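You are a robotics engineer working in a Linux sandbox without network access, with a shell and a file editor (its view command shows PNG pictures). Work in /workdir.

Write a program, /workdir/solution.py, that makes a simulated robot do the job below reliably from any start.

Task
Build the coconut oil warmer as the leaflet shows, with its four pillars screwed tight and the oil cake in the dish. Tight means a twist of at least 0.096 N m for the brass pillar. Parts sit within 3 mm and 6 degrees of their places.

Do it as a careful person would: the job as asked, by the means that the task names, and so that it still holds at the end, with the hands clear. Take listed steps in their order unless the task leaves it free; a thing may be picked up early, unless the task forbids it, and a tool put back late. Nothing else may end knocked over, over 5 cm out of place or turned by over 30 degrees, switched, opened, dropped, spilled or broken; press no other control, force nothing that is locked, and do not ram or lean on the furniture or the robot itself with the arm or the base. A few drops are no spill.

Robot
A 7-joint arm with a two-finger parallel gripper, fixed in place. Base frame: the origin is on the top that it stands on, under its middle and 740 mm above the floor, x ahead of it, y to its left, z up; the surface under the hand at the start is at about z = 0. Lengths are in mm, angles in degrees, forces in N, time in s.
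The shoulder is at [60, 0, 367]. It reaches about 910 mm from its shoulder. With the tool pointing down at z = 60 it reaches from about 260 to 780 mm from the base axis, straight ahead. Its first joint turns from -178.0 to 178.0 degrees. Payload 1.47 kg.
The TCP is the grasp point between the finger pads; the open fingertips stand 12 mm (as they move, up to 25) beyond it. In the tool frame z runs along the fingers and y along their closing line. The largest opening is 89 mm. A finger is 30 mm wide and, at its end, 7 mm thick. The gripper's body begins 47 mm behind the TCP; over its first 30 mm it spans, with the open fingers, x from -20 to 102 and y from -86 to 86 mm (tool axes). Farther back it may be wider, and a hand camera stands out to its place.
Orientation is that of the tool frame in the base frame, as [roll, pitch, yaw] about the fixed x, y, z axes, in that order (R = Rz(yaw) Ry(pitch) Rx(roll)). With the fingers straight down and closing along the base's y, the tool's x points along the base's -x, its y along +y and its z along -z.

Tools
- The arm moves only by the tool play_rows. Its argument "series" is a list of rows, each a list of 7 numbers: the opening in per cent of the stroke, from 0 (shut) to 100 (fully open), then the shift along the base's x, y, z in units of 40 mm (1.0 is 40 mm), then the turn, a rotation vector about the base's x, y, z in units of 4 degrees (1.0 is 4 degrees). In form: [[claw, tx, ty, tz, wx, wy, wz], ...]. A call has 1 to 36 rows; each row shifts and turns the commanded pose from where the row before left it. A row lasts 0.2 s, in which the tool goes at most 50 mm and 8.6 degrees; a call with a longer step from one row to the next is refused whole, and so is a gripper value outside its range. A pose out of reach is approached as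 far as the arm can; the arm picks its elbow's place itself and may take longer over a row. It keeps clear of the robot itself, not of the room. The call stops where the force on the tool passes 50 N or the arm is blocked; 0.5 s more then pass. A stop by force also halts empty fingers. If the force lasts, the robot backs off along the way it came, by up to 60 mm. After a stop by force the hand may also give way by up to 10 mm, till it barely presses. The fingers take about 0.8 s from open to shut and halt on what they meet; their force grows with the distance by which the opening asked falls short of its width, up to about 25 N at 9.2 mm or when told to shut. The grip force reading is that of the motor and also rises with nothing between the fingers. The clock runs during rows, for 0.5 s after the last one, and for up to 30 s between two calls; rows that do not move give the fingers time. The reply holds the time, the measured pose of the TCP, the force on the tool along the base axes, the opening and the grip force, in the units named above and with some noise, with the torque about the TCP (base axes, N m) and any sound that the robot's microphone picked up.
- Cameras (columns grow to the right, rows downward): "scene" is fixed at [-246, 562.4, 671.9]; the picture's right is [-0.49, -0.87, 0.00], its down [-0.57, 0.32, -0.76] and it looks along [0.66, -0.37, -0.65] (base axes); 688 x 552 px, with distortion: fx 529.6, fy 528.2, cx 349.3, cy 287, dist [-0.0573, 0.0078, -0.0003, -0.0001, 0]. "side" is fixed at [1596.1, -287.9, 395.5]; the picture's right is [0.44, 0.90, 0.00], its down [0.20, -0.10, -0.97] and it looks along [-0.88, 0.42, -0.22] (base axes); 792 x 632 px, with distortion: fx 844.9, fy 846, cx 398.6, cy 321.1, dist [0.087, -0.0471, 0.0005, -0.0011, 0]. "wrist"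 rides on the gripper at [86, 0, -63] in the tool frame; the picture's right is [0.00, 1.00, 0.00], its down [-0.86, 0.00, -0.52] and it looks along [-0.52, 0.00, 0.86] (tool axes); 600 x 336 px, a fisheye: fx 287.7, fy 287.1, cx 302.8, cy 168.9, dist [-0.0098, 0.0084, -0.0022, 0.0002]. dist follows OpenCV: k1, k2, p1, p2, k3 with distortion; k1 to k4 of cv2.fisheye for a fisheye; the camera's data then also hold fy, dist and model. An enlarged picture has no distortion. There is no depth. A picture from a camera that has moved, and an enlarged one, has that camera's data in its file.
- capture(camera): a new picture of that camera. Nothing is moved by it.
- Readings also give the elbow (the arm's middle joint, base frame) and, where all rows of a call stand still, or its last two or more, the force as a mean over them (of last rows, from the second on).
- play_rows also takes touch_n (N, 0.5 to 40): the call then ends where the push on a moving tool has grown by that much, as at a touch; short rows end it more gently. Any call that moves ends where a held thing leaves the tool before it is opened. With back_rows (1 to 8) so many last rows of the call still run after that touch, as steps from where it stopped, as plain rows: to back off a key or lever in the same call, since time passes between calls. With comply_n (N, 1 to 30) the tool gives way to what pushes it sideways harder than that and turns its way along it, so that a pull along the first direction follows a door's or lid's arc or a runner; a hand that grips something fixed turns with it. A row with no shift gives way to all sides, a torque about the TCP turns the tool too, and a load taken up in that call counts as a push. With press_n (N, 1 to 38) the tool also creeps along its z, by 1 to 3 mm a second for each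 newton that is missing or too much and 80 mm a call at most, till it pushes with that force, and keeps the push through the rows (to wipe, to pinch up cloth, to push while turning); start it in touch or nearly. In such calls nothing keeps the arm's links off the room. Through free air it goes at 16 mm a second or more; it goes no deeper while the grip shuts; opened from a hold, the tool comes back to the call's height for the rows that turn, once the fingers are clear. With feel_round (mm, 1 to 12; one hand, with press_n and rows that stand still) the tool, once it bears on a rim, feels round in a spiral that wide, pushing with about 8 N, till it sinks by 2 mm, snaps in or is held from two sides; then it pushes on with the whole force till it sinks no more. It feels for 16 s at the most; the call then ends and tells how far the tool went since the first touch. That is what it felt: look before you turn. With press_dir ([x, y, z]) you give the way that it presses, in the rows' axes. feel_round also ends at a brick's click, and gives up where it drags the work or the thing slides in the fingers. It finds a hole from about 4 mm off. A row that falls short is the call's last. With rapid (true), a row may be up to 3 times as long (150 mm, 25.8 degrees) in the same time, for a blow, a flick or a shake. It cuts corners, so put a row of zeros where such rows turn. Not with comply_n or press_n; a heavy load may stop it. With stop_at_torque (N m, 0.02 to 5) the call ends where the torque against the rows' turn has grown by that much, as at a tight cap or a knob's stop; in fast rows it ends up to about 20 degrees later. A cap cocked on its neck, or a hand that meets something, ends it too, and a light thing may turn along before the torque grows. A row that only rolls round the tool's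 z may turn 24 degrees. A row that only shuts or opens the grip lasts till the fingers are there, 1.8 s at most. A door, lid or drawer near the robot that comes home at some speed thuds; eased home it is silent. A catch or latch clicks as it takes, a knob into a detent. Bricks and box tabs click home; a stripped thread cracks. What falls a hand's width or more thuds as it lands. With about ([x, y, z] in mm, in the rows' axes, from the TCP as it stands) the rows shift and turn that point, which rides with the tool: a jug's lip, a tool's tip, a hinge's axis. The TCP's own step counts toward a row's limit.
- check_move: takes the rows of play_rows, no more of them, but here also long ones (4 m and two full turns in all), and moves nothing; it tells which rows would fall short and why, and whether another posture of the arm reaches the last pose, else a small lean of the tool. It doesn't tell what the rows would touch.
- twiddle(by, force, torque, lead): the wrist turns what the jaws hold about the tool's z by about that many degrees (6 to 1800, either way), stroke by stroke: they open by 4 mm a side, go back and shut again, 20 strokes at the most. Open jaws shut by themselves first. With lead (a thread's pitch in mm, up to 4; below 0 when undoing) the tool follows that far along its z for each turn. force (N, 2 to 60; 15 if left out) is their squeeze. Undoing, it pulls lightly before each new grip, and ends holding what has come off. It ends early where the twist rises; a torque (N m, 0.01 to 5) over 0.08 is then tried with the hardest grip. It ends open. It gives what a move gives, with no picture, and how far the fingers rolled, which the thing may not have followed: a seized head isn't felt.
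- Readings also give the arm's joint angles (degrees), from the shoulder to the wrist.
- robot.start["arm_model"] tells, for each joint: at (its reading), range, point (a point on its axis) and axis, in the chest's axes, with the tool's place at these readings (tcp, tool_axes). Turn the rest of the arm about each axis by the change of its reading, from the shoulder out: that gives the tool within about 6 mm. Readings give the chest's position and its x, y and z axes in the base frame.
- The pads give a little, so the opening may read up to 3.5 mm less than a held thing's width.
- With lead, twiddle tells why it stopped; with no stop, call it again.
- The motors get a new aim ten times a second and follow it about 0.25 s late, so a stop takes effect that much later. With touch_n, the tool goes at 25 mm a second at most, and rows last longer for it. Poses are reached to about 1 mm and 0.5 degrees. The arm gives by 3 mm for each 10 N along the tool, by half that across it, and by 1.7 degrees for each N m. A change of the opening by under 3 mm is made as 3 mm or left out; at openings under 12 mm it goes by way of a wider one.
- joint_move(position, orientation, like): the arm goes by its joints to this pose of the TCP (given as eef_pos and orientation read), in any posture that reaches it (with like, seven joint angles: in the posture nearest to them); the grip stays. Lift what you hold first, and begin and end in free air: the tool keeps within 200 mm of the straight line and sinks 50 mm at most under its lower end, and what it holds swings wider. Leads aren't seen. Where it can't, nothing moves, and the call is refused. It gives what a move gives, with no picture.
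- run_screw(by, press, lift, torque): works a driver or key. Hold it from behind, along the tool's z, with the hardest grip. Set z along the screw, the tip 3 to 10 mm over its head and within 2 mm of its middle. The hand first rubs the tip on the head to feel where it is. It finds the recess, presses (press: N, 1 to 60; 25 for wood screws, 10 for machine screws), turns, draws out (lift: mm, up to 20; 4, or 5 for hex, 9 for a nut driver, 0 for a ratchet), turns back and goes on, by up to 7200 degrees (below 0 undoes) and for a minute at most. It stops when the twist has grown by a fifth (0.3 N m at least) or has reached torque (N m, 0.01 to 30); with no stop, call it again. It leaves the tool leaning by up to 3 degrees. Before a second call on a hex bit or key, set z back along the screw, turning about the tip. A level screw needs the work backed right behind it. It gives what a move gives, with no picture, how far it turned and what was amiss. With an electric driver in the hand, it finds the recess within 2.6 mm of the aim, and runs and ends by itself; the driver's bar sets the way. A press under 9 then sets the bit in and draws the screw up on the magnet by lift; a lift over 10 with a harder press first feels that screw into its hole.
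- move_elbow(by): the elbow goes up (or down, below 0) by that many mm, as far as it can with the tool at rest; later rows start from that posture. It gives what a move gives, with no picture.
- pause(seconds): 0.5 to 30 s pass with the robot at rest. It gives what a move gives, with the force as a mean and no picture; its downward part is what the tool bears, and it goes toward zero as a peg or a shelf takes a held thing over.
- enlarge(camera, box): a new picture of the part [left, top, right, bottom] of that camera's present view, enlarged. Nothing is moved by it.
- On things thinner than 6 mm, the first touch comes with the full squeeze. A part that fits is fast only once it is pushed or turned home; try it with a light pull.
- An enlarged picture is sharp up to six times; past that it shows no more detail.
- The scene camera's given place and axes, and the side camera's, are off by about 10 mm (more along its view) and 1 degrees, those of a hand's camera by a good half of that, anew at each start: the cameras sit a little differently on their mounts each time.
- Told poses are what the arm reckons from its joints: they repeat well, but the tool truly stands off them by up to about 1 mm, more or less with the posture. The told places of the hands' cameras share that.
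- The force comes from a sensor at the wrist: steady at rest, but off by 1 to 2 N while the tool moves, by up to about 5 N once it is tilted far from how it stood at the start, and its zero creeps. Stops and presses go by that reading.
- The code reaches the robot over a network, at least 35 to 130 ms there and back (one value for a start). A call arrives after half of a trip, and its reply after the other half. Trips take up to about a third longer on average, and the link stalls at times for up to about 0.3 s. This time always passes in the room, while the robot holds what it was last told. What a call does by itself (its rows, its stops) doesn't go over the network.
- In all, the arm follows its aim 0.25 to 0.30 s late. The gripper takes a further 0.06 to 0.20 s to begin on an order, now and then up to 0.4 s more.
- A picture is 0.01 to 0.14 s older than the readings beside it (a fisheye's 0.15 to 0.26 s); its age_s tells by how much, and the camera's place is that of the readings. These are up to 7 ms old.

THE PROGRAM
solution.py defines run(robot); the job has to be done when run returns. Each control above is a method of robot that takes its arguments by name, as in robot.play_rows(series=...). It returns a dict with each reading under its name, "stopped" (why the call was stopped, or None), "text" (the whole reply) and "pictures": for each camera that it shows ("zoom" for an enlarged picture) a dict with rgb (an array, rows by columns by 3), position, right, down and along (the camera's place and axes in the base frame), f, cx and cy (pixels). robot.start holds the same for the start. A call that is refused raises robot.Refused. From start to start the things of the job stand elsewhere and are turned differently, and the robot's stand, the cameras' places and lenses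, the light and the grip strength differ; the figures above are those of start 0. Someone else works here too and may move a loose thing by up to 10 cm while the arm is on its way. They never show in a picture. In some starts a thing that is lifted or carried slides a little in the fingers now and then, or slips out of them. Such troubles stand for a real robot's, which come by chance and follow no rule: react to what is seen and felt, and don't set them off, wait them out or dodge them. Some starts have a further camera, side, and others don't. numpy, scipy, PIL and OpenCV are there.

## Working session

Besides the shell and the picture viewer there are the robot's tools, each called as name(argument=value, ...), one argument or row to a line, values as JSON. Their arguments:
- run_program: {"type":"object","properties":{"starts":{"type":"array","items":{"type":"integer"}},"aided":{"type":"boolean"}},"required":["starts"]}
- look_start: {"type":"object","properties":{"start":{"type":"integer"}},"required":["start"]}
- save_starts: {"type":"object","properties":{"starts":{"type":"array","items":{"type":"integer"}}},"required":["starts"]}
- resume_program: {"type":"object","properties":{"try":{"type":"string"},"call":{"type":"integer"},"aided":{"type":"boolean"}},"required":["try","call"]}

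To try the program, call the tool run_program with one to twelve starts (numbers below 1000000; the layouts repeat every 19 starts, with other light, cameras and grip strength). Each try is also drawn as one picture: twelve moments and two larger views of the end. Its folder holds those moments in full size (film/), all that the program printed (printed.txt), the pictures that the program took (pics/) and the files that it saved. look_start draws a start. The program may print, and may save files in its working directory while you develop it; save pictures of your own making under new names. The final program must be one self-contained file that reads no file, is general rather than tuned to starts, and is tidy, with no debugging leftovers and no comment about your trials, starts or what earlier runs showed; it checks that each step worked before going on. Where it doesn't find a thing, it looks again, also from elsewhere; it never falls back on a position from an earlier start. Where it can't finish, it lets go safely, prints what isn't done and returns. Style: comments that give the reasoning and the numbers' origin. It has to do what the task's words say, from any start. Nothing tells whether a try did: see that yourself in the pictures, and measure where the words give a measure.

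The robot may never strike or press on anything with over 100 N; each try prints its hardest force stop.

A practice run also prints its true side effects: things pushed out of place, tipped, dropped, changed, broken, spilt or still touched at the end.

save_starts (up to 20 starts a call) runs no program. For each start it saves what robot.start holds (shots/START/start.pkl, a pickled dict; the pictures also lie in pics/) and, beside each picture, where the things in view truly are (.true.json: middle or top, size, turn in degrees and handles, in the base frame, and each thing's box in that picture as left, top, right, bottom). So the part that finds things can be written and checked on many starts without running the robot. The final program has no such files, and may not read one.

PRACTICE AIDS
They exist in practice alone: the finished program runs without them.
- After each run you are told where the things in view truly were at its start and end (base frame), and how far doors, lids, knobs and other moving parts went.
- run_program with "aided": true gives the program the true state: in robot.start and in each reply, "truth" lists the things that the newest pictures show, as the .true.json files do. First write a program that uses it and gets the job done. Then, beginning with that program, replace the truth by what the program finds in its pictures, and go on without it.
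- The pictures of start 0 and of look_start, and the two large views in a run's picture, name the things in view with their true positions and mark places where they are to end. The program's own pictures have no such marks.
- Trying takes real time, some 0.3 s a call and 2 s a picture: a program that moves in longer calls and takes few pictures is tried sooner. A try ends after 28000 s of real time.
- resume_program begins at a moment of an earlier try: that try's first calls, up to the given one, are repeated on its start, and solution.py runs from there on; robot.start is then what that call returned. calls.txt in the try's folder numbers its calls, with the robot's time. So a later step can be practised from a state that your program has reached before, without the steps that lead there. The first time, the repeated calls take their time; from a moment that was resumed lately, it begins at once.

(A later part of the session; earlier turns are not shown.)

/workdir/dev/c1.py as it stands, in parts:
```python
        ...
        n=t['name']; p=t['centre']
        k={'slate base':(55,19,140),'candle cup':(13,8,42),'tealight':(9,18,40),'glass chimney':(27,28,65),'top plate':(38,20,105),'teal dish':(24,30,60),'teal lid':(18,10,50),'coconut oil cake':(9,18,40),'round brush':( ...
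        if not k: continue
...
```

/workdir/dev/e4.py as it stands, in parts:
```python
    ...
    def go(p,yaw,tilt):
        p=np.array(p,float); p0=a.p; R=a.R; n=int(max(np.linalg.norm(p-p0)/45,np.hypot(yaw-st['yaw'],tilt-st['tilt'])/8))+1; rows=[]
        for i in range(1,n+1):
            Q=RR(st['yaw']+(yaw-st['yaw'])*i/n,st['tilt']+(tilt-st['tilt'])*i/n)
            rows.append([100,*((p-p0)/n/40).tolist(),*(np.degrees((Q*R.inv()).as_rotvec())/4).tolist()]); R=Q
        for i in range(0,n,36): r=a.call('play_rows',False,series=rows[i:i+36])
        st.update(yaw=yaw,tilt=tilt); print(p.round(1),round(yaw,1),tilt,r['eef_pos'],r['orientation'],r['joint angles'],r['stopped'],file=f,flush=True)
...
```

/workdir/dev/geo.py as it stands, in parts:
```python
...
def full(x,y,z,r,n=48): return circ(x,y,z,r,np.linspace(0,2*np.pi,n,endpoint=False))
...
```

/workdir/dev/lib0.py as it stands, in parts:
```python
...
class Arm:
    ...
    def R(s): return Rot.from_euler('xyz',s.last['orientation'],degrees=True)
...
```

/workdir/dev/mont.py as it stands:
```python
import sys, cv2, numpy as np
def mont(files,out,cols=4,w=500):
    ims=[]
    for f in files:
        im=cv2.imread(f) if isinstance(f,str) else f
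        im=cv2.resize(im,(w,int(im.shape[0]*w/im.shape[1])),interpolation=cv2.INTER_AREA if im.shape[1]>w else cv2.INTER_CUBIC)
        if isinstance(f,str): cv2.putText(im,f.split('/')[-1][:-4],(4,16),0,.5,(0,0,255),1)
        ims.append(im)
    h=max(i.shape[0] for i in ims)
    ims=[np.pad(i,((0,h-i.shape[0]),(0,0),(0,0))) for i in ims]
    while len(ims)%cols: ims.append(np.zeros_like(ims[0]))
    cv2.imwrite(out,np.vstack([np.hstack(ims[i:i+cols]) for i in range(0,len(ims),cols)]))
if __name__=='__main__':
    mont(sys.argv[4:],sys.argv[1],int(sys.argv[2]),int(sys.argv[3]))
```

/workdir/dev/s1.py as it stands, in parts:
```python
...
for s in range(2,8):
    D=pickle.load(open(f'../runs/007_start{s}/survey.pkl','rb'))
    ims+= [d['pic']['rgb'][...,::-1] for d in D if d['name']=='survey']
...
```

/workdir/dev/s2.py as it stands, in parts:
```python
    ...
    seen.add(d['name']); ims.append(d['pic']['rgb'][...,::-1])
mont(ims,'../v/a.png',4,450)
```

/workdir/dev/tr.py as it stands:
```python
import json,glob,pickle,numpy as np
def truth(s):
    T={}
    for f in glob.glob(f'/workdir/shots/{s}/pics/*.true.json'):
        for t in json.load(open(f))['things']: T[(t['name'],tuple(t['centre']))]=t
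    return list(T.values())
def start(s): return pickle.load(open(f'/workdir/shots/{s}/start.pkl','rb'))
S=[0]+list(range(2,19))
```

View /workdir/v/a.png

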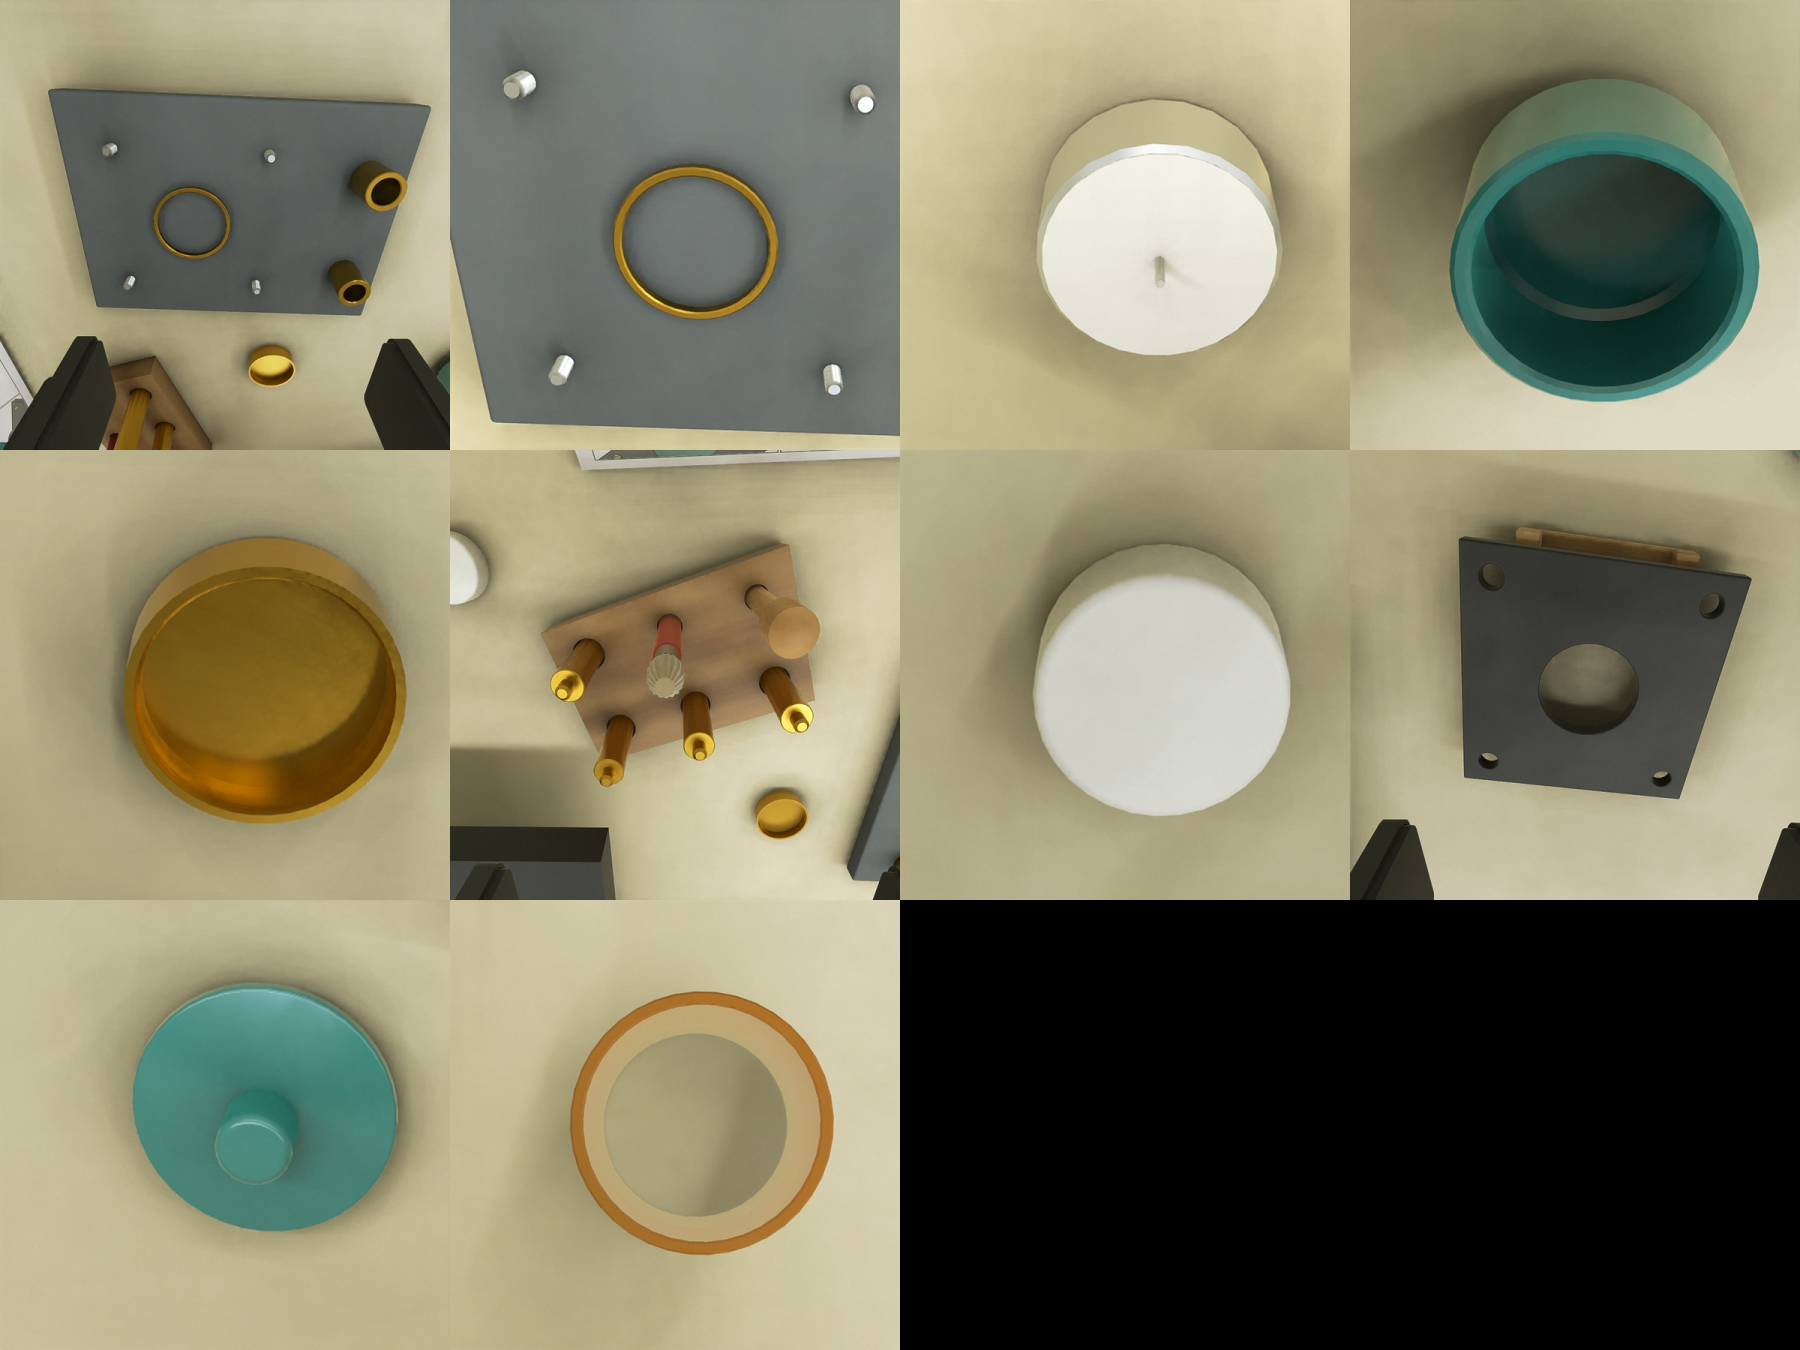

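```bash
cd /workdir/dev; cat > s3.py <<'E'
from tr import *
np.set_printoptions(precision=4,suppress=True,linewidth=150)
from scipy.spatial.transform import Rotation as Rot
D=pickle.load(open(f'../runs/007_start2/survey.pkl','rb'))
for d in D:
    if d['name']=='scene': continue
    p=d['pic'];R=Rot.from_euler('xyz',d['last']['orientation'],degrees=True)
    print(d['name'],R.inv().apply(p['position']-d['last']['eef_pos']).round(2),R.inv().apply(p['along']),p['rgb'].shape,round(p['f']),p.get('fy'),round(p['cx']),round(p['cy']))
print(p.keys(),p['along'],d['last']['orientation'])
for s in S:
    T=truth(s); N={t['name']:t for t in T}
    if 'leaflet' not in N: print(s,'no leaflet'); continue
    L=N['leaflet']; a=np.radians(L['yaw']); n=np.array([np.sin(a),-np.cos(a)]); e=np.array([np.cos(a),np.sin(a)])
    foot=np.array(L['centre'][:2])+n*96.5
    o=sorted((round(float((np.array(t['centre'][:2])-foot)@n)),round(float((np.array(t['centre'][:2])-foot)@e)),t['name']) for t in T if t['name'] not in('leaflet','plate rest'))
    b=N['slate base']; A=np.radians(b['yaw']); R=np.array([[np.cos(A),-np.sin(A)],[np.sin(A),np.cos(A)]])
    st=[b['centre'][:2]+R@[-28+i*46,j*46] for i in(1,-1) for j in(1,-1)]
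    db=min(np.linalg.norm(x-N[k]['centre'][:2]) for x in st for k in('round brush','oil dipper') if k in N)
    print(s,L['size'],L['yaw'],o[:2],'base',round(float((np.array([60,0])-foot)@n)),round(float((np.array([60,0])-foot)@e)),'stud-leaf',round(min((x-foot)@n for x in st)),'stud-tool',round(db))
E
python3 s3.py
```

```text
survey [ 86.82  -0.13 -62.59] [-0.5225 -0.0018  0.8527] (336, 600, 3) 288 287.1 303 169
survey [ 85.96  -1.05 -63.88] [-0.5125  0.0006  0.8587] (336, 600, 3) 288 287.1 303 169
cal [ 86.17  -1.2  -64.7 ] [-0.5159  0.0007  0.8567] (600, 600, 3) 604 None 69 506
cal [ 85.89  -0.92 -63.6 ] [-0.5156  0.0031  0.8569] (600, 600, 3) 609 None 533 509
cal [ 85.52  -0.05 -63.9 ] [-0.5177  0.0014  0.8555] (600, 600, 3) 426 None 308 365
cal [ 86.28  -0.65 -63.35] [-0.5163 -0.0011  0.8564] (600, 600, 3) 430 None 300 367
cal [ 86.98   0.79 -63.5 ] [-0.5169 -0.      0.856 ] (600, 600, 3) 430 None 304 367
dict_keys(['position', 'right', 'down', 'along', 'f', 'cx', 'cy', 'age_s', 'rgb']) [ 0.4568 -0.2419 -0.856 ] [-180.0, 0.0, 152.1]
0 [420.0, 193.0, 265.0] 2.0 [(10, 367, 'teal lid'), (49, -298, 'coconut oil cake')] base 422 -294 stud-leaf 138 stud-tool 162
2 [420.0, 193.0, 265.0] 177.0 [(66, -219, 'coconut oil cake'), (95, 253, 'top plate')] base 27 410 stud-leaf 247 stud-tool 143
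3 [420.0, 193.0, 265.0] 168.0 [(1, 327, 'teal lid'), (141, 339, 'top plate')] base -23 457 stud-leaf 106 stud-tool 102
4 [420.0, 193.0, 265.0] -12.0 [(125, 131, 'top plate'), (135, 319, 'glass chimney')] base 537 -301 stud-leaf 294 stud-tool 92
5 [420.0, 193.0, 265.0] 1.0 [(136, -147, 'coconut oil cake'), (188, 64, 'slate base')] base 491 -396 stud-leaf 111 stud-tool 137
6 [420.0, 193.0, 265.0] 2.0 [(56, 97, 'candle cup'), (61, -86, 'brass pillar')] base 202 -352 stud-leaf 341 stud-tool 251
7 [420.0, 193.0, 265.0] 46.0 [(154, -369, 'brass pillar'), (160, -313, 'round brush')] base 180 -581 stud-leaf 166 stud-tool 111
8 no leaflet
9 [420.0, 193.0, 265.0] -180.0 [(56, 23, 'teal lid'), (70, -65, 'oil dipper')] base 28 305 stud-leaf 253 stud-tool 183
10 [420.0, 193.0, 265.0] 142.0 [(105, 114, 'candle cup'), (122, -105, 'teal dish')] base 128 515 stud-leaf 271 stud-tool 106
11 [420.0, 193.0, 265.0] 174.0 [(102, 131, 'top plate'), (112, -27, 'glass chimney')] base -17 315 stud-leaf 209 stud-tool 152
12 no leaflet
13 [420.0, 193.0, 265.0] 174.0 [(120, 218, 'top plate'), (163, -164, 'teal dish')] base -88 326 stud-leaf 215 stud-tool 167
14 no leaflet
15 no leaflet
16 no leaflet
17 [420.0, 193.0, 265.0] 126.0 [(119, -65, 'oil dipper'), (136, 390, 'top plate')] base -12 459 stud-leaf 130 stud-tool 154
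18 [420.0, 193.0, 265.0] 178.0 [(-57, -273, 'coconut oil cake'), (81, -46, 'candle cup')] base -84 346 stud-leaf 166 stud-tool 108
```

```bash
cd /workdir; python3 dev/mont.py v/a.png 3 520 shots/8/pics/000_scene.png shots/12/pics/000_scene.png shots/14/pics/000_scene.png shots/15/pics/000_scene.png shots/16/pics/000_scene.png shots/18/pics/000_scene.png
```

```text
(no output)
```

View /workdir/v/a.png

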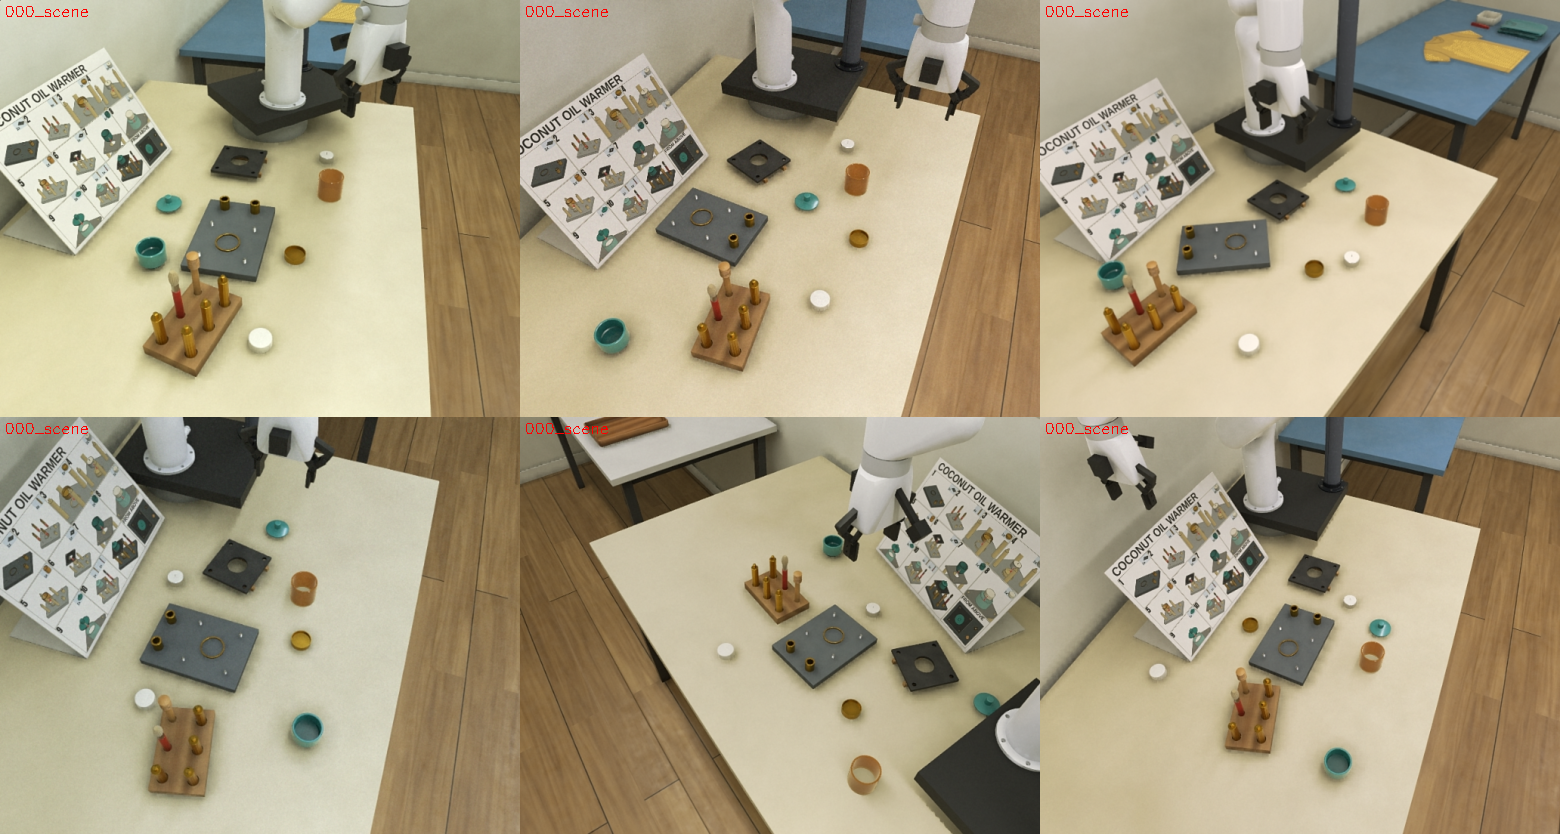

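```bash
cd /workdir/dev; cat > p1.py <<'E'
"""Builds the coconut oil warmer, guided by the wrist camera and the wrist's force sensor.

Every part is described by a few upright solids. The same solids give the edges that are
fitted to enlarged pictures, tell what hides what, and keep the hand clear of things.
The parts fit with about 1 mm of play, so the camera's mount is first measured on the
slate, and each part is looked at before it is gripped, in the fingers and once let go.

Lengths are in mm and angles in degrees. A pose is a 4 x 4 matrix in the base frame.
"""
import itertools
import time

import cv2
import numpy as np
from scipy.optimize import least_squares
from scipy.spatial.transform import Rotation


class Trouble(Exception):
    """A step went wrong in a way that a new attempt may mend."""


# ------------------------------------------------------------------------------ poses

inverse = np.linalg.inv


def shift(x=0.0, y=0.0, z=0.0):
    pose = np.eye(4)
    pose[:3, 3] = x, y, z
    return pose


def turn(x=0.0, y=0.0, z=0.0):
    """The pose that turns by this rotation vector."""
    pose = np.eye(4)
    pose[:3, :3] = cv2.Rodrigues(np.radians([float(x), float(y), float(z)]))[0]
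    return pose


def nudge(change):
    """Three shifts and a rotation vector as a pose."""
    return shift(*change[:3]) @ turn(*change[3:])


def turn_between(start, end):
    return Rotation.from_matrix(end[:3, :3] @ start[:3, :3].T).as_rotvec(degrees=True)


def carry(pose, points):
    return points @ pose[:3, :3].T + pose[:3, 3]


def heading(vector):
    return np.degrees(np.arctan2(vector[1], vector[0]))


def toward(angle):
    return np.array([np.cos(np.radians(angle)), np.sin(np.radians(angle)), 0.0])


def wrap(angle):
    return (angle + 180) % 360 - 180


def lean(pose):
    """How far a part's axis is from upright."""
    return np.degrees(np.arccos(np.clip(pose[2, 2], -1, 1)))


def ramp(value, low, high):
    return np.clip((value - low) / (high - low), 0, 1)


# ------------------------------------------------------------------------------ parts

class Solid:
    """An upright prism between two heights, with round holes (x, y, radius) through it.

    `size` is a radius or the two half lengths of an oblong. A solid that is not `sharp`
    only stands for a volume: no edges of it are looked for.
    """

    def __init__(self, size, low, high, at=(0, 0), bore=0, holes=(), sharp=True):
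        self.size, self.low, self.high, self.sharp = size, low, high, sharp
        self.at = np.array(at, float)
        self.holes = [(*at, bore)] if bore else holes
        self.radius = np.linalg.norm(size)

    def footprint(self, points):
        """Signed distance from the ground plan, holes left aside."""
        x, y = points[..., 0] - self.at[0], points[..., 1] - self.at[1]
        if np.isscalar(self.size):
            return np.hypot(x, y) - self.size
        return self._meet(np.abs(x) - self.size[0], np.abs(y) - self.size[1])

    def distance(self, points):
        side = self.footprint(points)
        for x, y, radius in self.holes:
            side = np.maximum(side, radius - np.hypot(points[..., 0] - x, points[..., 1] - y))
        height = points[..., 2]
        return self._meet(side, np.maximum(self.low - height, height - self.high))

    @staticmethod
    def _meet(a, b):
        return np.hypot(np.maximum(a, 0), np.maximum(b, 0)) + np.minimum(np.maximum(a, b), 0)

    def _walls(self):
        """Points round the ground plan and its holes, each with its outward normal."""
        circles = [(x, y, radius, -1) for x, y, radius in self.holes]
        if np.isscalar(self.size):
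            circles.append((*self.at, self.size, 1))
        else:
            for axis, side in itertools.product((0, 1), (1, -1)):
                normal, run = side * np.eye(2)[axis], np.eye(2)[1 - axis] * self.size
                steps = np.linspace(-0.94, 0.94, int(run.sum() / 2.5))[:, None]
                yield self.at + normal * self.size + steps * run, np.tile(normal, (len(steps), 1))
        for x, y, radius, side in circles:
            angles = np.linspace(0, 2 * np.pi, int(8 + 2.2 * radius), endpoint=False)
            spokes = np.column_stack([np.cos(angles), np.sin(angles)])
            yield [x, y] + radius * spokes, side * spokes

    def contour(self, eye):
        """Points and tangents of the edges where the surface turns away from the eye.

        Edges between two faces in sight are left out, since chamfers blur them.
        """
        points, normals = (np.vstack(part) for part in zip(*self._walls()))
        facing = ((eye[:2] - points) * normals).sum(1) > 0
        tangents = np.column_stack([-normals[:, 1], normals[:, 0], np.zeros(len(points))])
        for height, cap_seen in ((self.high, eye[2] > self.high), (self.low, eye[2] < self.low)):
            keep = facing != cap_seen
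            yield np.column_stack([points[keep], np.full(keep.sum(), height)]), tangents[keep]
        away = np.linalg.norm(eye[:2] - self.at)
        if np.isscalar(self.size) and away > 2 * self.size:
            heights = np.arange(self.low + 2, self.high - 1, 4.0)[:, None]
            spread = np.degrees(np.arccos(self.size / away))
            for side in (spread, -spread):
                foot = [*self.at, 0] + self.size * toward(heading(eye[:2] - self.at) + side)
                yield foot + heights * [0, 0, 1], np.tile([0.0, 0, 1], (len(heights), 1))


# The parts' sizes, as measured in calibrated close-ups. A part's origin is the middle of
# its underside, except that the slate's is on the table and its x points at the sockets.
SLATE_TOP = 19.0
RING = (-28, 0)
CORNERS = [(46, 46), (46, -46), (-46, -46), (-46, 46)]
STUDS = [(RING[0] + x, y) for x, y in CORNERS]
SOCKETS = {"dipper": (80, -34), "brush": (80, 34)}      # as the leaflet's last picture shows
RACK_PLACES = [("pillar", -56, -28), ("pillar", 0, -28), ("pillar", 56, -28),
               ("pillar", -56, 28), ("brush", 0, 28), ("dipper", 56, 28)]
RACK_FLOOR = 5.0
REST_TOP = 12.0
SHAPES = {
    "slate": [Solid((105, 75), 3, SLATE_TOP), Solid(24.8, SLATE_TOP, 24, RING, bore=22.7)]
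    + [Solid(3, SLATE_TOP, 29.3, at) for at in STUDS]
    + [Solid(10.6, SLATE_TOP, 46, at, bore=7.4) for at in SOCKETS.values()],
    "rack": [Solid((80, 50), 0, 22)],
    "rest": [Solid((64, 64), 0, REST_TOP, sharp=False)],
    "pillar": [Solid(9, 0, 78), Solid(4, 78, 88.5)],
    "cup": [Solid(21.5, 1, 14, bore=20), Solid(21, 0, 2, sharp=False)],
    "tealight": [Solid(18.3, 0, 17.3), Solid(17.7, 17.3, 18)],
    "chimney": [Solid(29, 0, 56, bore=25.8)],
    "plate": [Solid((59, 59), 0, 8, holes=[(0, 0, 23)] + [(x, y, 5) for x, y in CORNERS])],
    "dish": [Solid(29, 10, 42, bore=25), Solid(22, 0, 10, sharp=False),
             Solid(28, 10.5, 14, sharp=False)],
    "cake": [Solid(20, 0.5, 17)],
    "lid": [Solid(24, 0, 5, sharp=False), Solid(29, 5, 8), Solid(18, 8, 11, sharp=False),
            Solid(8, 14, 28.5)],
    "dipper": [Solid(6.5, 0, 84), Solid(10, 88, 111.5), Solid(6, 84, 115, sharp=False)],
    "brush": [Solid(6.5, 0, 86), Solid(5.8, 86, 100.5), Solid(7.5, 102, 128, sharp=False)],
    # The leaflet's frame lies in its leaning sheet: z up the sheet, y back into its easel.
    "leaflet": [Solid((210, 85), 0, 306, (0, 85), sharp=False)],
    # The robot's own stand: the platform, the drum under it, the pole and the first link.
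    "stand": [Solid((135, 169), 60, 100, (0, 51), sharp=False), Solid(130, 0, 60, sharp=False),
              Solid(34, 100, 1500, (-100, 180), sharp=False),
              Solid(68, 100, 430, (60, 0), sharp=False)],
}
LEAFLET_LEAN = 30.0


class Thing:
    """A shape and its pose. What stands on another thing, or is held, moves with it."""

    def __init__(self, kind, pose=None, on=None):
        self.kind, self.on, self.local = kind, on, pose
        self.solids = SHAPES.get(kind, [])
        self.radius = max([np.linalg.norm(s.at) + s.radius for s in self.solids], default=0)
        self.height = max([s.high for s in self.solids], default=0)

    @property
    def pose(self):
        """None while it isn't known where the thing is."""
        if self.on is None or self.local is None:
            return self.local
        return None if self.on.pose is None else self.on.pose @ self.local

    def put(self, pose, on=None):
        self.on = on
        self.local = pose if on is None else inverse(on.pose) @ pose

    def rides(self, other):
        return self is other or (self.on is not None and self.on.rides(other))

    def middle(self):
        return carry(self.pose, np.array([0, 0, self.height / 2]))


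def clearance(things, points, limit=60.0):
    """Each point's distance from the nearest of the things, up to a limit."""
    nearest = np.full(points.shape[:-1], limit)
    for thing in things:
        local = carry(inverse(thing.pose), points)
        near = np.hypot(local[..., 0], local[..., 1]) < thing.radius + limit
        near &= local[..., 2] < thing.height + limit
        if thing.solids and near.any():
            distances = np.min([solid.distance(local[near]) for solid in thing.solids], 0)
            nearest[near] = np.minimum(nearest[near], distances)
    return nearest


# ------------------------------------------------------------------------------ the hand

OPEN = 88.8
CAMERA = np.array([86.0, 0.0, -63.0])


def crank_angle(opening):
    """The fingers ride on 55 mm cranks, which stand straight at an opening of 17.9 mm."""
    return np.arcsin((opening / 2 - 8.94) / 55)


def fingertip(opening):
    """How far the fingertips stand beyond the TCP: 12 mm when open, 25 at the most."""
    return 55 * np.cos(crank_angle(opening)) - 30


def hand_balls(opening):
    """The hand as rows of x, y, z and radius in the tool frame, after its pictures."""
    def block(radius, *spans):
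        axes = [np.linspace(a, b, int(np.ceil(abs(b - a) / max(5, radius))) + 1) for a, b in spans]
        return [(*centre, radius) for centre in itertools.product(*axes)]

    def rod(radius, start, end):
        count = int(np.linalg.norm(np.subtract(end, start)) / radius) + 2
        return [(*centre, radius) for centre in np.linspace(start, end, count)]

    face, tip = opening / 2, fingertip(opening)
    bend = crank_angle(opening) + np.radians(29.5)
    knuckle = (0, 35 + 50 * np.sin(bend), -90.7 + 50 * np.cos(bend))
    half = (block(2, (-13, 13), (face + 2, face + 5), (tip - 8, tip - 2))
            + block(6.5, (-9, 9), (face + 6.5, face + 6.5), (tip - 40, tip - 15))
            + block(10, (-6, 6), (face + 11, face + 11), (tip - 46, tip - 46))
            + rod(10, (0, face + 11, tip - 46), knuckle) + rod(10, knuckle, (0, 35, -90.7))
            + block(10, (-11, 11), (8, 42), (-57, -57))
            + block(20, (-9, 9), (15, 31), (-90, -90)) + block(20, (-18, 18), (14, 28), (-130, -130))
            + block(15, (-41, -41), (5, 5), (-110, -100)))
    half = np.array(half)
    middle = rod(12, CAMERA - [8, 0, 10], (38, 0, -128)) + [(*CAMERA, 19)]
    return np.vstack([half, half * [1, -1, 1, 1], middle, rod(45, (0, 0, -170), (0, 0, -260))])

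E
cat > p2.py <<'E'

# ------------------------------------------------------------------------------ pictures

class View:
    """A wrist picture. `mount` is the correction to the camera's told pose, in its own axes."""

    def __init__(self, picture, mount, balls):
        self.picture, self.mount, self.balls = picture, mount, balls
        self.told = np.eye(4)
        axes = np.column_stack([picture[name] for name in ("right", "down", "along")])
        self.told[:3, :3] = Rotation.from_matrix(axes).as_matrix()
        self.told[:3, 3] = picture["position"]
        self.rgb = cv2.GaussianBlur(picture["rgb"].astype(np.float32), (0, 0), 0.9)
        self.slopes = [cv2.Sobel(self.rgb, -1, *order, scale=1 / 8) for order in ((1, 0), (0, 1))]
        # An edge must stand well out of the grain, which most of a picture consists of.
        self.slope = np.sqrt((self.slopes[0] ** 2 + self.slopes[1] ** 2).sum(2))
        self.least_slope = max(2.0, 3 * float(np.median(self.slope)))
        self._edge_distances = self._colours = None

    @property
    def eye(self):
        return (self.told @ self.mount)[:3, 3]

    def project(self, points):
        return project(self.picture, self.told @ self.mount, points)

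    def inside(self, pixels):
        return ((pixels > 3) & (pixels < np.array(self.rgb.shape[1::-1]) - 4)).all(-1)

    def scale(self, point):
        """Pixels per mm at a point."""
        return self.picture["f"] / max(carry(inverse(self.told), point)[2], 30)

    def outline(self, things, others):
        """Points and tangents of the things' edges that neither they, others nor the hand hide."""
        pieces = [(carry(thing.pose, points), tangents @ thing.pose[:3, :3].T)
                  for thing in things for solid in thing.solids if solid.sharp
                  for points, tangents in solid.contour(carry(inverse(thing.pose), self.eye))]
        points, tangents = (np.vstack(part) for part in zip(*pieces))
        rays = self.eye - points
        rays /= np.linalg.norm(rays, axis=1, keepdims=True)
        steps = np.r_[np.arange(0.5, 20), np.arange(20, 130, 2.5)][:, None, None]
        hidden = (clearance(things + others, points + steps * rays, 1.0) < -0.1).any(0)
        offsets = self.balls[:, None, :3] - points
        along = (offsets * rays).sum(2)
        near = (offsets ** 2).sum(2) - along ** 2 < (self.balls[:, 3:] + 1) ** 2
        before_lens = along < np.linalg.norm(self.eye - points, axis=1) - 35
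        hidden |= (near & (along > 0) & before_lens).any(0)
        keep = ~hidden & self.inside(self.project(points))
        return points[keep], tangents[keep]

    def normals(self, points, tangents):
        run = self.project(points + 0.1 * tangents) - self.project(points)
        return run[:, ::-1] * [1, -1] / (np.linalg.norm(run, axis=1, keepdims=True) + 1e-9)

    def edge_distances(self):
        """For eight directions, each pixel's distance from an edge with that normal."""
        if self._edge_distances is None:
            channel = (self.slopes[0] ** 2 + self.slopes[1] ** 2).argmax(2)[..., None]
            dx, dy = (np.take_along_axis(slope, channel, 2)[..., 0] for slope in self.slopes)
            edges = cv2.Canny((16 * dx).astype(np.int16), (16 * dy).astype(np.int16),
                              10 * self.least_slope, 16 * self.least_slope, L2gradient=True) > 0
            angle = np.arctan2(dy, dx)
            masks = [edges & (np.abs(np.sin(angle - k * np.pi / 8)) < 0.36) for k in range(8)]
            self._edge_distances = np.array([
                cv2.distanceTransform((~mask).astype(np.uint8), cv2.DIST_L2, 3) for mask in masks])
        return self._edge_distances

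    def snap(self, points, tangents, window):
        """Finds for each point the edge across its tangent, up to `window` pixels off.

        Returns the indices of the points that have one, the edges' pixels and the normals.
        """
        pixels, normals = self.project(points), self.normals(points, tangents)
        steps = np.arange(-window - 0.5, window + 0.6, 0.5)
        grid = (pixels[:, None] + steps[:, None] * normals[:, None]).astype(np.float32)
        dx, dy = (cv2.remap(slope, grid, None, cv2.INTER_CUBIC) for slope in self.slopes)
        nx, ny = normals[:, 0, None, None], normals[:, 1, None, None]
        across = np.linalg.norm(dx * nx + dy * ny, axis=2)
        aslant = np.linalg.norm(dx * ny - dy * nx, axis=2)[:, 1:-1]
        before, here, after = across[:, :-2], across[:, 1:-1], across[:, 2:]
        peak = (here > before) & (here >= after) & (here > self.least_slope) & (here > 2 * aslant)
        merit = peak * np.sqrt(here) * np.exp(-(steps[1:-1] / window) ** 2)
        found = np.flatnonzero(peak.any(1))
        best = found, merit[found].argmax(1)
        vertex = 0.25 * (before[best] - after[best]) / (before[best] - 2 * here[best] + after[best])
        offsets = steps[1:-1][best[1]] + vertex
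        return found, pixels[found] + offsets[:, None] * normals[found], normals[found]

    def colours(self):
        """Sorts the pixels into soft classes.

        Light and colour cast differ, so colours are logarithms of ratios, taken against the
        cream table nearby. Against it teal has 0.3 to 0.6 less red, brass, wood and amber
        0.1 to 0.9 more red or less blue, and white and grey things about 0.1 more blue.
        """
        if self._colours is None:
            log = np.log(self.rgb + 8)
            tone = np.dstack([log[..., 0] - log[..., 1], log[..., 1] - log[..., 2], log.mean(2)])
            cream = (np.abs(tone - [0.03, 0.2, 5.3]) < [0.1, 0.16, 0.7]).all(2)
            level = np.median(tone[cream], 0) if cream.any() else tone.mean((0, 1))
            for spread in (40, 20, 12):
                weight = (np.abs(tone - level) < [0.05, 0.06, 0.5]).all(2).astype(np.float32)
                total = cv2.GaussianBlur(tone * weight[..., None], (0, 0), spread)
                share = cv2.GaussianBlur(weight, (0, 0), spread)[..., None]
                level = (total + 0.02 * level) / (share + 0.02)
            red, yellow, light = np.moveaxis(tone - level, 2, 0)
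            teal = ramp(-red, 0.14, 0.26)
            warm = np.maximum(ramp(red, 0.05, 0.1), ramp(yellow, 0.14, 0.26))
            grey = ramp(-light, 0.25, 0.4) * ramp(-yellow, -0.03, 0.03) * (1 - teal) * (1 - warm)
            white = ramp(-yellow, 0.025, 0.06) * ramp(light, -0.25, -0.1) * (1 - teal)
            busy = cv2.GaussianBlur(ramp(self.slope, 6, 14), (0, 0), 4)
            self._colours = {"teal": teal, "warm": warm, "grey": grey, "white": white,
                             "table": (1 - teal) * (1 - warm) * (1 - grey) * (1 - white),
                             "print": ramp(busy, 0.1, 0.35)}
        return self._colours

    def plan(self, colour, height):
        """A colour class laid out on MAP at a height, from -1 to 1, and 0 out of sight."""
        pixels = self.project(MAP + [0, 0, height]).astype(np.float32)
        share = self.colours()[colour].astype(np.float32)
        return cv2.remap(2 * share - 1, pixels, None, cv2.INTER_LINEAR)


def project(lens, camera, points):
    local = carry(inverse(camera), points)
    flat = local[..., :2] / np.maximum(local[..., 2:], 1e-3)
    if lens.get("model") == "fisheye":
        radius = np.linalg.norm(flat, axis=-1, keepdims=True) + 1e-9
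        angle = np.arctan(radius)
        flat *= angle * np.polyval([*lens["dist"][::-1], 1], angle ** 2) / radius
    return flat * [lens["f"], lens.get("fy", lens["f"])] + [lens["cx"], lens["cy"]]


# ------------------------------------------------------------------------------ finding things

# A plan of all that the arm can reach, in cells about two pixels of a wide picture across.
CELL = 5.0
MAP = np.dstack([*np.meshgrid(np.arange(-500, 1000, CELL), np.arange(-950, 950, CELL)),
                 np.zeros((380, 300))])

# How each loose thing looks from above: its colour, the height at which it is laid out
# on the plan, its ground plan, and the turn after which that plan repeats.
LOOKS = {"slate": ("grey", 19, (105, 75), 180), "plate": ("grey", 18, (59, 59), 90),
         "rack": ("warm", 22, (80, 50), 180), "cup": ("warm", 8, 21.5, 0),
         "chimney": ("warm", 30, 31, 0), "dish": ("teal", 28, 30, 0), "lid": ("teal", 10, 29, 0),
         "tealight": ("white", 16, 18, 0), "cake": ("white", 16, 20, 0)}


def mean_over(plan, solid, yaw, inner, outer):
    """For each cell, the plan's mean over a band round a solid's ground plan put there."""
    reach = int((np.linalg.norm(solid.at) + solid.radius + max(outer, 0)) / CELL) + 1
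    x, y = CELL * np.mgrid[-reach:reach + 1, -reach:reach + 1][::-1]
    distance = solid.footprint(carry(turn(z=-yaw), np.dstack([x, y, 0 * x])))
    band = ((distance > inner) & (distance < outer)).astype(np.float32)
    return cv2.filter2D(plan, -1, band / band.sum(), borderType=cv2.BORDER_CONSTANT)


def candidates(view, kind, count=3):
    """Poses at which a wide picture shows a patch of the kind's colour and size on the table."""
    colour, height, size, period = LOOKS[kind]
    own, table = view.plan(colour, height), view.plan("table", height)
    solid, yaws = Solid(size, 0, 1), np.arange(0, max(period, 1), 6)
    scores = np.array([mean_over(own, solid, yaw, -25, -2)
                       + 0.5 * mean_over(table - own, solid, yaw, 6, 22) for yaw in yaws])
    score, best_yaw = scores.max(0), yaws[scores.argmax(0)]
    for _ in range(count):
        cell = np.unravel_index(score.argmax(), score.shape)
        if score[cell] < 0.4:
            return
        yield shift(*MAP[cell]) @ turn(z=best_yaw[cell])
        score[np.linalg.norm(MAP - MAP[cell], axis=2) < solid.radius + 15] = -1


def find_leaflet(views):
    """The pose of a leaning printed sheet with bare table before it and no print round it."""
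    def summed(colour, height):
        return sum(view.plan(colour, height) for view in views)

    slope = np.tan(np.radians(LEAFLET_LEAN))
    terms = [(summed("table", 0), Solid((200, 12), 0, 1, (0, -18)), 1.0),
             (summed("table", 8), Solid((200, 6), 0, 1, (0, 10)), -1.0),
             (summed("print", 300), Solid((200, 10), 0, 1, (0, 300 * slope)), -0.5)]
    for height in (40, 130, 220):
        printed = summed("print", height) - summed("table", height)
        terms.append((printed, Solid((205, 15), 0, 1, (0, height * slope)), 0.6))
        terms += [(printed, Solid((15, 15), 0, 1, (x, height * slope)), -0.15) for x in (-230, 230)]

    def best(yaws):
        scores = np.array([sum(weight * mean_over(plan, solid, yaw, -99, 0)
                               for plan, solid, weight in terms) for yaw in yaws])
        index = np.unravel_index(scores.argmax(), scores.shape)
        return scores[index], yaws[index[0]], MAP[index[1:]]

    score, yaw, foot = best(best(np.arange(0, 360, 9))[1] + np.arange(-7.5, 8, 1.5))
    return shift(*foot) @ turn(z=yaw) @ turn(x=-LEAFLET_LEAN), score


def match(view, thing, riders, others, reach, pivot=None):
    """Moves a thing, with what rides on it, till its edges lie on those in a picture.

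    `reach` is how far it may be off: three shifts and three turns, in the axes of `pivot`
    (its own pose if none is given). Returns the share of its edge points that are borne out.
    """
    reach, group = np.array(reach, float), [thing] + riders
    pivot = thing.pose if pivot is None else pivot
    start, scale = thing.pose, view.scale(thing.middle())

    def motion(change):
        return pivot @ nudge(change) @ inverse(pivot)

    # First a grid of poses is tried, as fine as some thousands of them allow.
    points, tangents = view.outline(group, others)
    if len(points) < 15:
        return 0.0
    thinned = slice(None, None, len(points) // 120 + 1)
    points, tangents = points[thinned], tangents[thinned]
    lever = np.radians(np.linalg.norm(points - pivot[:3, 3], axis=1).mean())
    travel, pitch = reach * [1, 1, 1, lever, lever, lever], 1.0
    while np.prod(2 * np.round(travel / pitch) + 1) > 12000:
        pitch *= 1.1
    counts = np.round(travel / pitch).astype(int)
    axes = [np.arange(-n, n + 1) * far / max(n, 1) for n, far in zip(counts, reach)]
    shifts = np.array(list(itertools.product(*axes[:3])))
    normals = view.normals(points, tangents)
    bins = np.round(np.arctan2(normals[:, 1], normals[:, 0]) / (np.pi / 8)).astype(int) % 8
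    cap, distances, trials = 1.5 * pitch * scale, view.edge_distances(), []
    for angles in itertools.product(*axes[3:]):
        moved = carry(motion([0, 0, 0, *angles]), points) + (shifts @ pivot[:3, :3].T)[:, None]
        pixels = view.project(moved)
        seen = view.inside(pixels)
        column, row = np.moveaxis(np.round(pixels * seen[..., None]).astype(int), 2, 0)
        costs = np.where(seen, np.minimum(distances[bins, row, column], cap), cap).mean(1)
        trials.append((costs.min(), [*shifts[costs.argmin()], *angles]))
    change, free = np.array(min(trials)[1]), reach > 0

    # Then the best of them is refined by least squares, in ever narrower windows.
    tolerance = max(1.3, 0.45 * scale)
    for window in (max(cap, 3 * tolerance), 2 * tolerance, 1.3 * tolerance):
        thing.put(motion(change) @ start, thing.on)
        points, tangents = view.outline(group, others)
        if len(points) < 15:
            return 0.0
        found, pixels, normals = view.snap(points, tangents, window)
        anchors = carry(inverse(motion(change)), points[found])

        def errors(values):
            change[free] = values
            misses = ((view.project(carry(motion(change), anchors)) - pixels) * normals).sum(1)
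            return np.r_[misses, 0.3 * values / reach[free]]

        result = least_squares(errors, change[free], loss="cauchy", f_scale=window / 4)
        misses = errors(result.x)[:len(found)]
    thing.put(motion(change) @ start, thing.on)
    return float((np.abs(misses) < tolerance).sum() / len(points))


def measure_mount(sightings, slate):
    """The camera's mount, from pictures of the slate, each with the pose that fits it there.

    The slate lies flat and still, so one mount and one pose must explain them all.
    Returns the mount and the worst picture's median miss in mm, and sets the slate's pose.
    """
    edges = []
    for view, pose in sightings:
        slate.put(pose)
        points, tangents = view.outline([slate], [])
        found, pixels, normals = view.snap(points, tangents, 2.5)
        edges.append((view, carry(inverse(pose), points[found]), pixels, normals))
    start = shift(*pose[:2, 3]) @ turn(z=heading(pose[:, 0]))

    def misses(values):
        slate.put(start @ nudge([values[6], values[7], 0, 0, 0, values[8]]))
        for view, points, pixels, normals in edges:
            seen = project(view.picture, view.told @ nudge(values[:6]), carry(slate.pose, points))
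            yield ((seen - pixels) * normals).sum(1) / view.scale(start[:3, 3])

    values = np.zeros(9)
    for loss in ("linear", "cauchy"):
        values = least_squares(lambda v: np.concatenate(list(misses(v))), values,
                               loss=loss, f_scale=0.3).x
    return nudge(values[:6]), max(np.median(np.abs(miss)) for miss in misses(values))

E
cat > t1.py <<'E'
exec(open('/workdir/dev/p1.py').read()+open('/workdir/dev/p2.py').read())
import pickle,sys,json
from tr import *; from mont import mont
np.set_printoptions(precision=2,suppress=True,linewidth=170)
NM={'slate':'slate base','plate':'top plate','rack':'parts block','cup':'candle cup','chimney':'glass chimney','dish':'teal dish','lid':'teal lid','tealight':'tealight','cake':'coconut oil cake'}
def mk(d,mount=np.eye(4)):
    L=d['last']; T=shift(*L['eef_pos']); T[:3,:3]=Rotation.from_euler('xyz',L['orientation'],degrees=True).as_matrix()
    b=hand_balls(L['width']); b[:,:3]=carry(T,b[:,:3]); return View(d['pic'],mount,b)
def draw(v,things,others=[]):
    im=cv2.resize(v.picture['rgb'][...,::-1],None,fx=2,fy=2,interpolation=cv2.INTER_CUBIC)
    for u in v.project(v.outline(things,others)[0]): cv2.circle(im,(int((u[0]*2+.5)*16),int((u[1]*2+.5)*16)),36,(255,0,255),-1,cv2.LINE_AA,4)
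    return im
E
cat > t2.py <<'E'
exec(open('t1.py').read())
ims=[]
for s in range(2,8):
    D=pickle.load(open(f'../runs/007_start{s}/survey.pkl','rb')); T={t['name']:t for t in truth(s)}
    B=T['slate base']; sl=Thing('slate'); S_=[];o=[]
    t0=time.time()
    for d in D:
        if d['name']!='cal': continue
        v=mk(d); sl.put(shift(*B['centre'][:2])@turn(z=B['yaw']))
        a=match(v,sl,[],[],[20,20,0,0,0,4]); b=match(v,sl,[],[],[2,2,8,1.5,1.5,1]); S_.append((v,sl.pose)); o+=[round(a,2),round(b,2)]
    M,e=measure_mount(S_,sl)
    print(s,o,M[:3,3],turn_between(np.eye(4),M),round(e,2),sl.pose[:2,3]-B['centre'][:2],round(wrap(heading(sl.pose[:,0])-B['yaw']),1),round(time.time()-t0,1))
    V=[mk(d,M) for d in D if d['name']=='survey']; t0=time.time()
    if 'parts block' not in T:
        br=T['round brush']; T['parts block']=dict(centre=carry(shift(*br['centre'])@turn(z=br['yaw']),np.array([0,-28.,0])))
    for v in V:
        o=''
        for k in LOOKS:
            C=list(candidates(v,k)); e=[np.linalg.norm(c[:2,3]-T[NM[k]]['centre'][:2]) for c in C]
            o+=f" {k}:"+','.join(f'{x:.0f}' if x<30 else 'x' for x in e)
        print(o)
        c=v.colours(); ims.append((255*np.clip(np.dstack([c['white']+c['teal']+.3*c['grey'],c['white']+c['teal']*.7+.3*c['grey']+.3*c['warm'],c['white']+c['warm']+.3*c['grey']]),0,1)).astype(np.uint8))
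    t1=time.time(); L,sc=find_leaflet(V); t=T['leaflet']; f=carry(shift(*t['centre'][:2])@turn(z=t['yaw']),np.array([0,-96.5,0]))
    print('  leaflet',(L[:3,3]-f)@turn(z=t['yaw'])[:3,:3],wrap(heading(L[:,0])-t['yaw']).round(1),round(sc,2),round(t1-t0,1),round(time.time()-t1,1))
mont(ims,'../v/a.png',3,600)
E
python3 t2.py
```

```text
2 [0.58, 0.86, 0.53, 0.89, 0.61, 0.83, 0.46, 0.8, 0.59, 0.82] [3.82 1.74 3.78] [ 0.33 -0.05  0.5 ] 0.21 [0.22 0.76] 0.2 1.5
 slate:3,x,x plate:1,x,x rack:11,x,x cup:5,x,x chimney:x,x,x dish:x lid:5 tealight:4,x,x cake:x,6,x
 slate:6,x,x plate:x,x,x rack:3,x,x cup:5,x,x chimney:x,x,x dish:1,x lid:x,4 tealight:4,x,x cake:x,4,x
  leaflet [-6.49 -8.98  0.  ] 0.0 6.64 2.4 2.6
3 [0.34, 0.56, 0.39, 0.73, 0.3, 0.45, 0.25, 0.86, 0.27, 0.52] [ -4.45   0.75 -11.4 ] [-0.33  0.16 -0.68] 0.47 [-1.19 -0.47] -0.2 1.3
 slate:2,x,x plate:1,x,x rack:11,x,x cup:4,x,x chimney:3,x,x dish:x,3 lid:2,x tealight:2,x,x cake:x,x,x
 slate:6,x,x plate:x,x,x rack:2,x,x cup:4,x,x chimney:x,x,x dish:2 lid:x tealight:x,2,x cake:3,x,x
  leaflet [-1.29 -8.05  0.  ] 0.0 7.52 2.3 2.5
4 [0.61, 0.79, 0.56, 0.85, 0.45, 0.79, 0.45, 0.88, 0.51, 0.84] [-1.15  3.69  8.  ] [-0.5   0.43 -0.77] 0.22 [ 0.67 -0.27] -0.1 1.3
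 slate:4,x,x plate:3,x,x rack:1,x,x cup:1,x,x chimney:20,x,x dish:3,x lid:x,1 tealight:x,3,x cake:4,x,x
 slate:x,4,x plate:3,x,x rack:x,12,x cup:1,x,x chimney:17,x,x dish:x,3 lid:1,x tealight:x,3,x cake:4,x,x
  leaflet [-5.26 -3.79  0.  ] -0.0 6.82 2.3 2.5
5 [0.49, 0.86, 0.46, 0.9, 0.37, 0.86, 0.4, 0.87, 0.36, 0.88] [-5.63 -3.01  6.64] [ 0.2  -0.02 -0.5 ] 0.29 [-0.95 -0.25] -0.4 1.3
 slate:5,x,x plate:x,x,x rack:0,x,x cup:4,x,x chimney:x,x,x dish:4,x lid:4,x tealight:x,x,x cake:3,x,x
 slate:1,x,x plate:4,x,x rack:10,x,x cup:4,x,x chimney:x,x,x dish:x lid:4 tealight:1,x,x cake:x,x,x
  leaflet [-2.73 -2.47  0.  ] 0.5 6.1 2.4 2.5
6 [0.62, 0.9, 0.75, 0.87, 0.51, 0.88, 0.5, 0.86, 0.53, 0.89] [-5.6  -4.08 -5.21] [-0.02  0.57 -0.15] 0.24 [-0.16  1.39] 0.6 1.3
 slate:4,x,x plate:7,x,x rack:6,x,x cup:4,x,x chimney:x,x,x dish:7,x,x lid:x,x,x tealight:x,x,x cake:1,x,x
 slate:5,x plate:2,x,x rack:16,x,x cup:x,x,x chimney:3,x,x dish:x,x lid:2,x tealight:4,x,x cake:x,x,x
  leaflet [ 133.06 -219.34    0.  ] -141.5 4.39 2.4 2.6
7 [0.79, 0.8, 0.84, 0.85, 0.8, 0.84, 0.83, 0.86, 0.81, 0.85] [-0.29  1.45  2.2 ] [-0.12 -0.26  0.2 ] 0.16 [-0.76 -1.62] -0.1 1.3
 slate:4,x,x plate:x,4,x rack:0,x,x cup:2,x,x chimney:x,x,x dish:3,x,x lid:x,3,x tealight:x,3,x cake:1,x,x
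 slate:2,x,x plate:1,x,x rack:11,x,x cup:2,x,x chimney:x,3,x dish:x lid:3 tealight:3,x,x cake:x,x,x
  leaflet [-1.6   4.59  0.  ] -2.5 6.92 2.4 2.5
```

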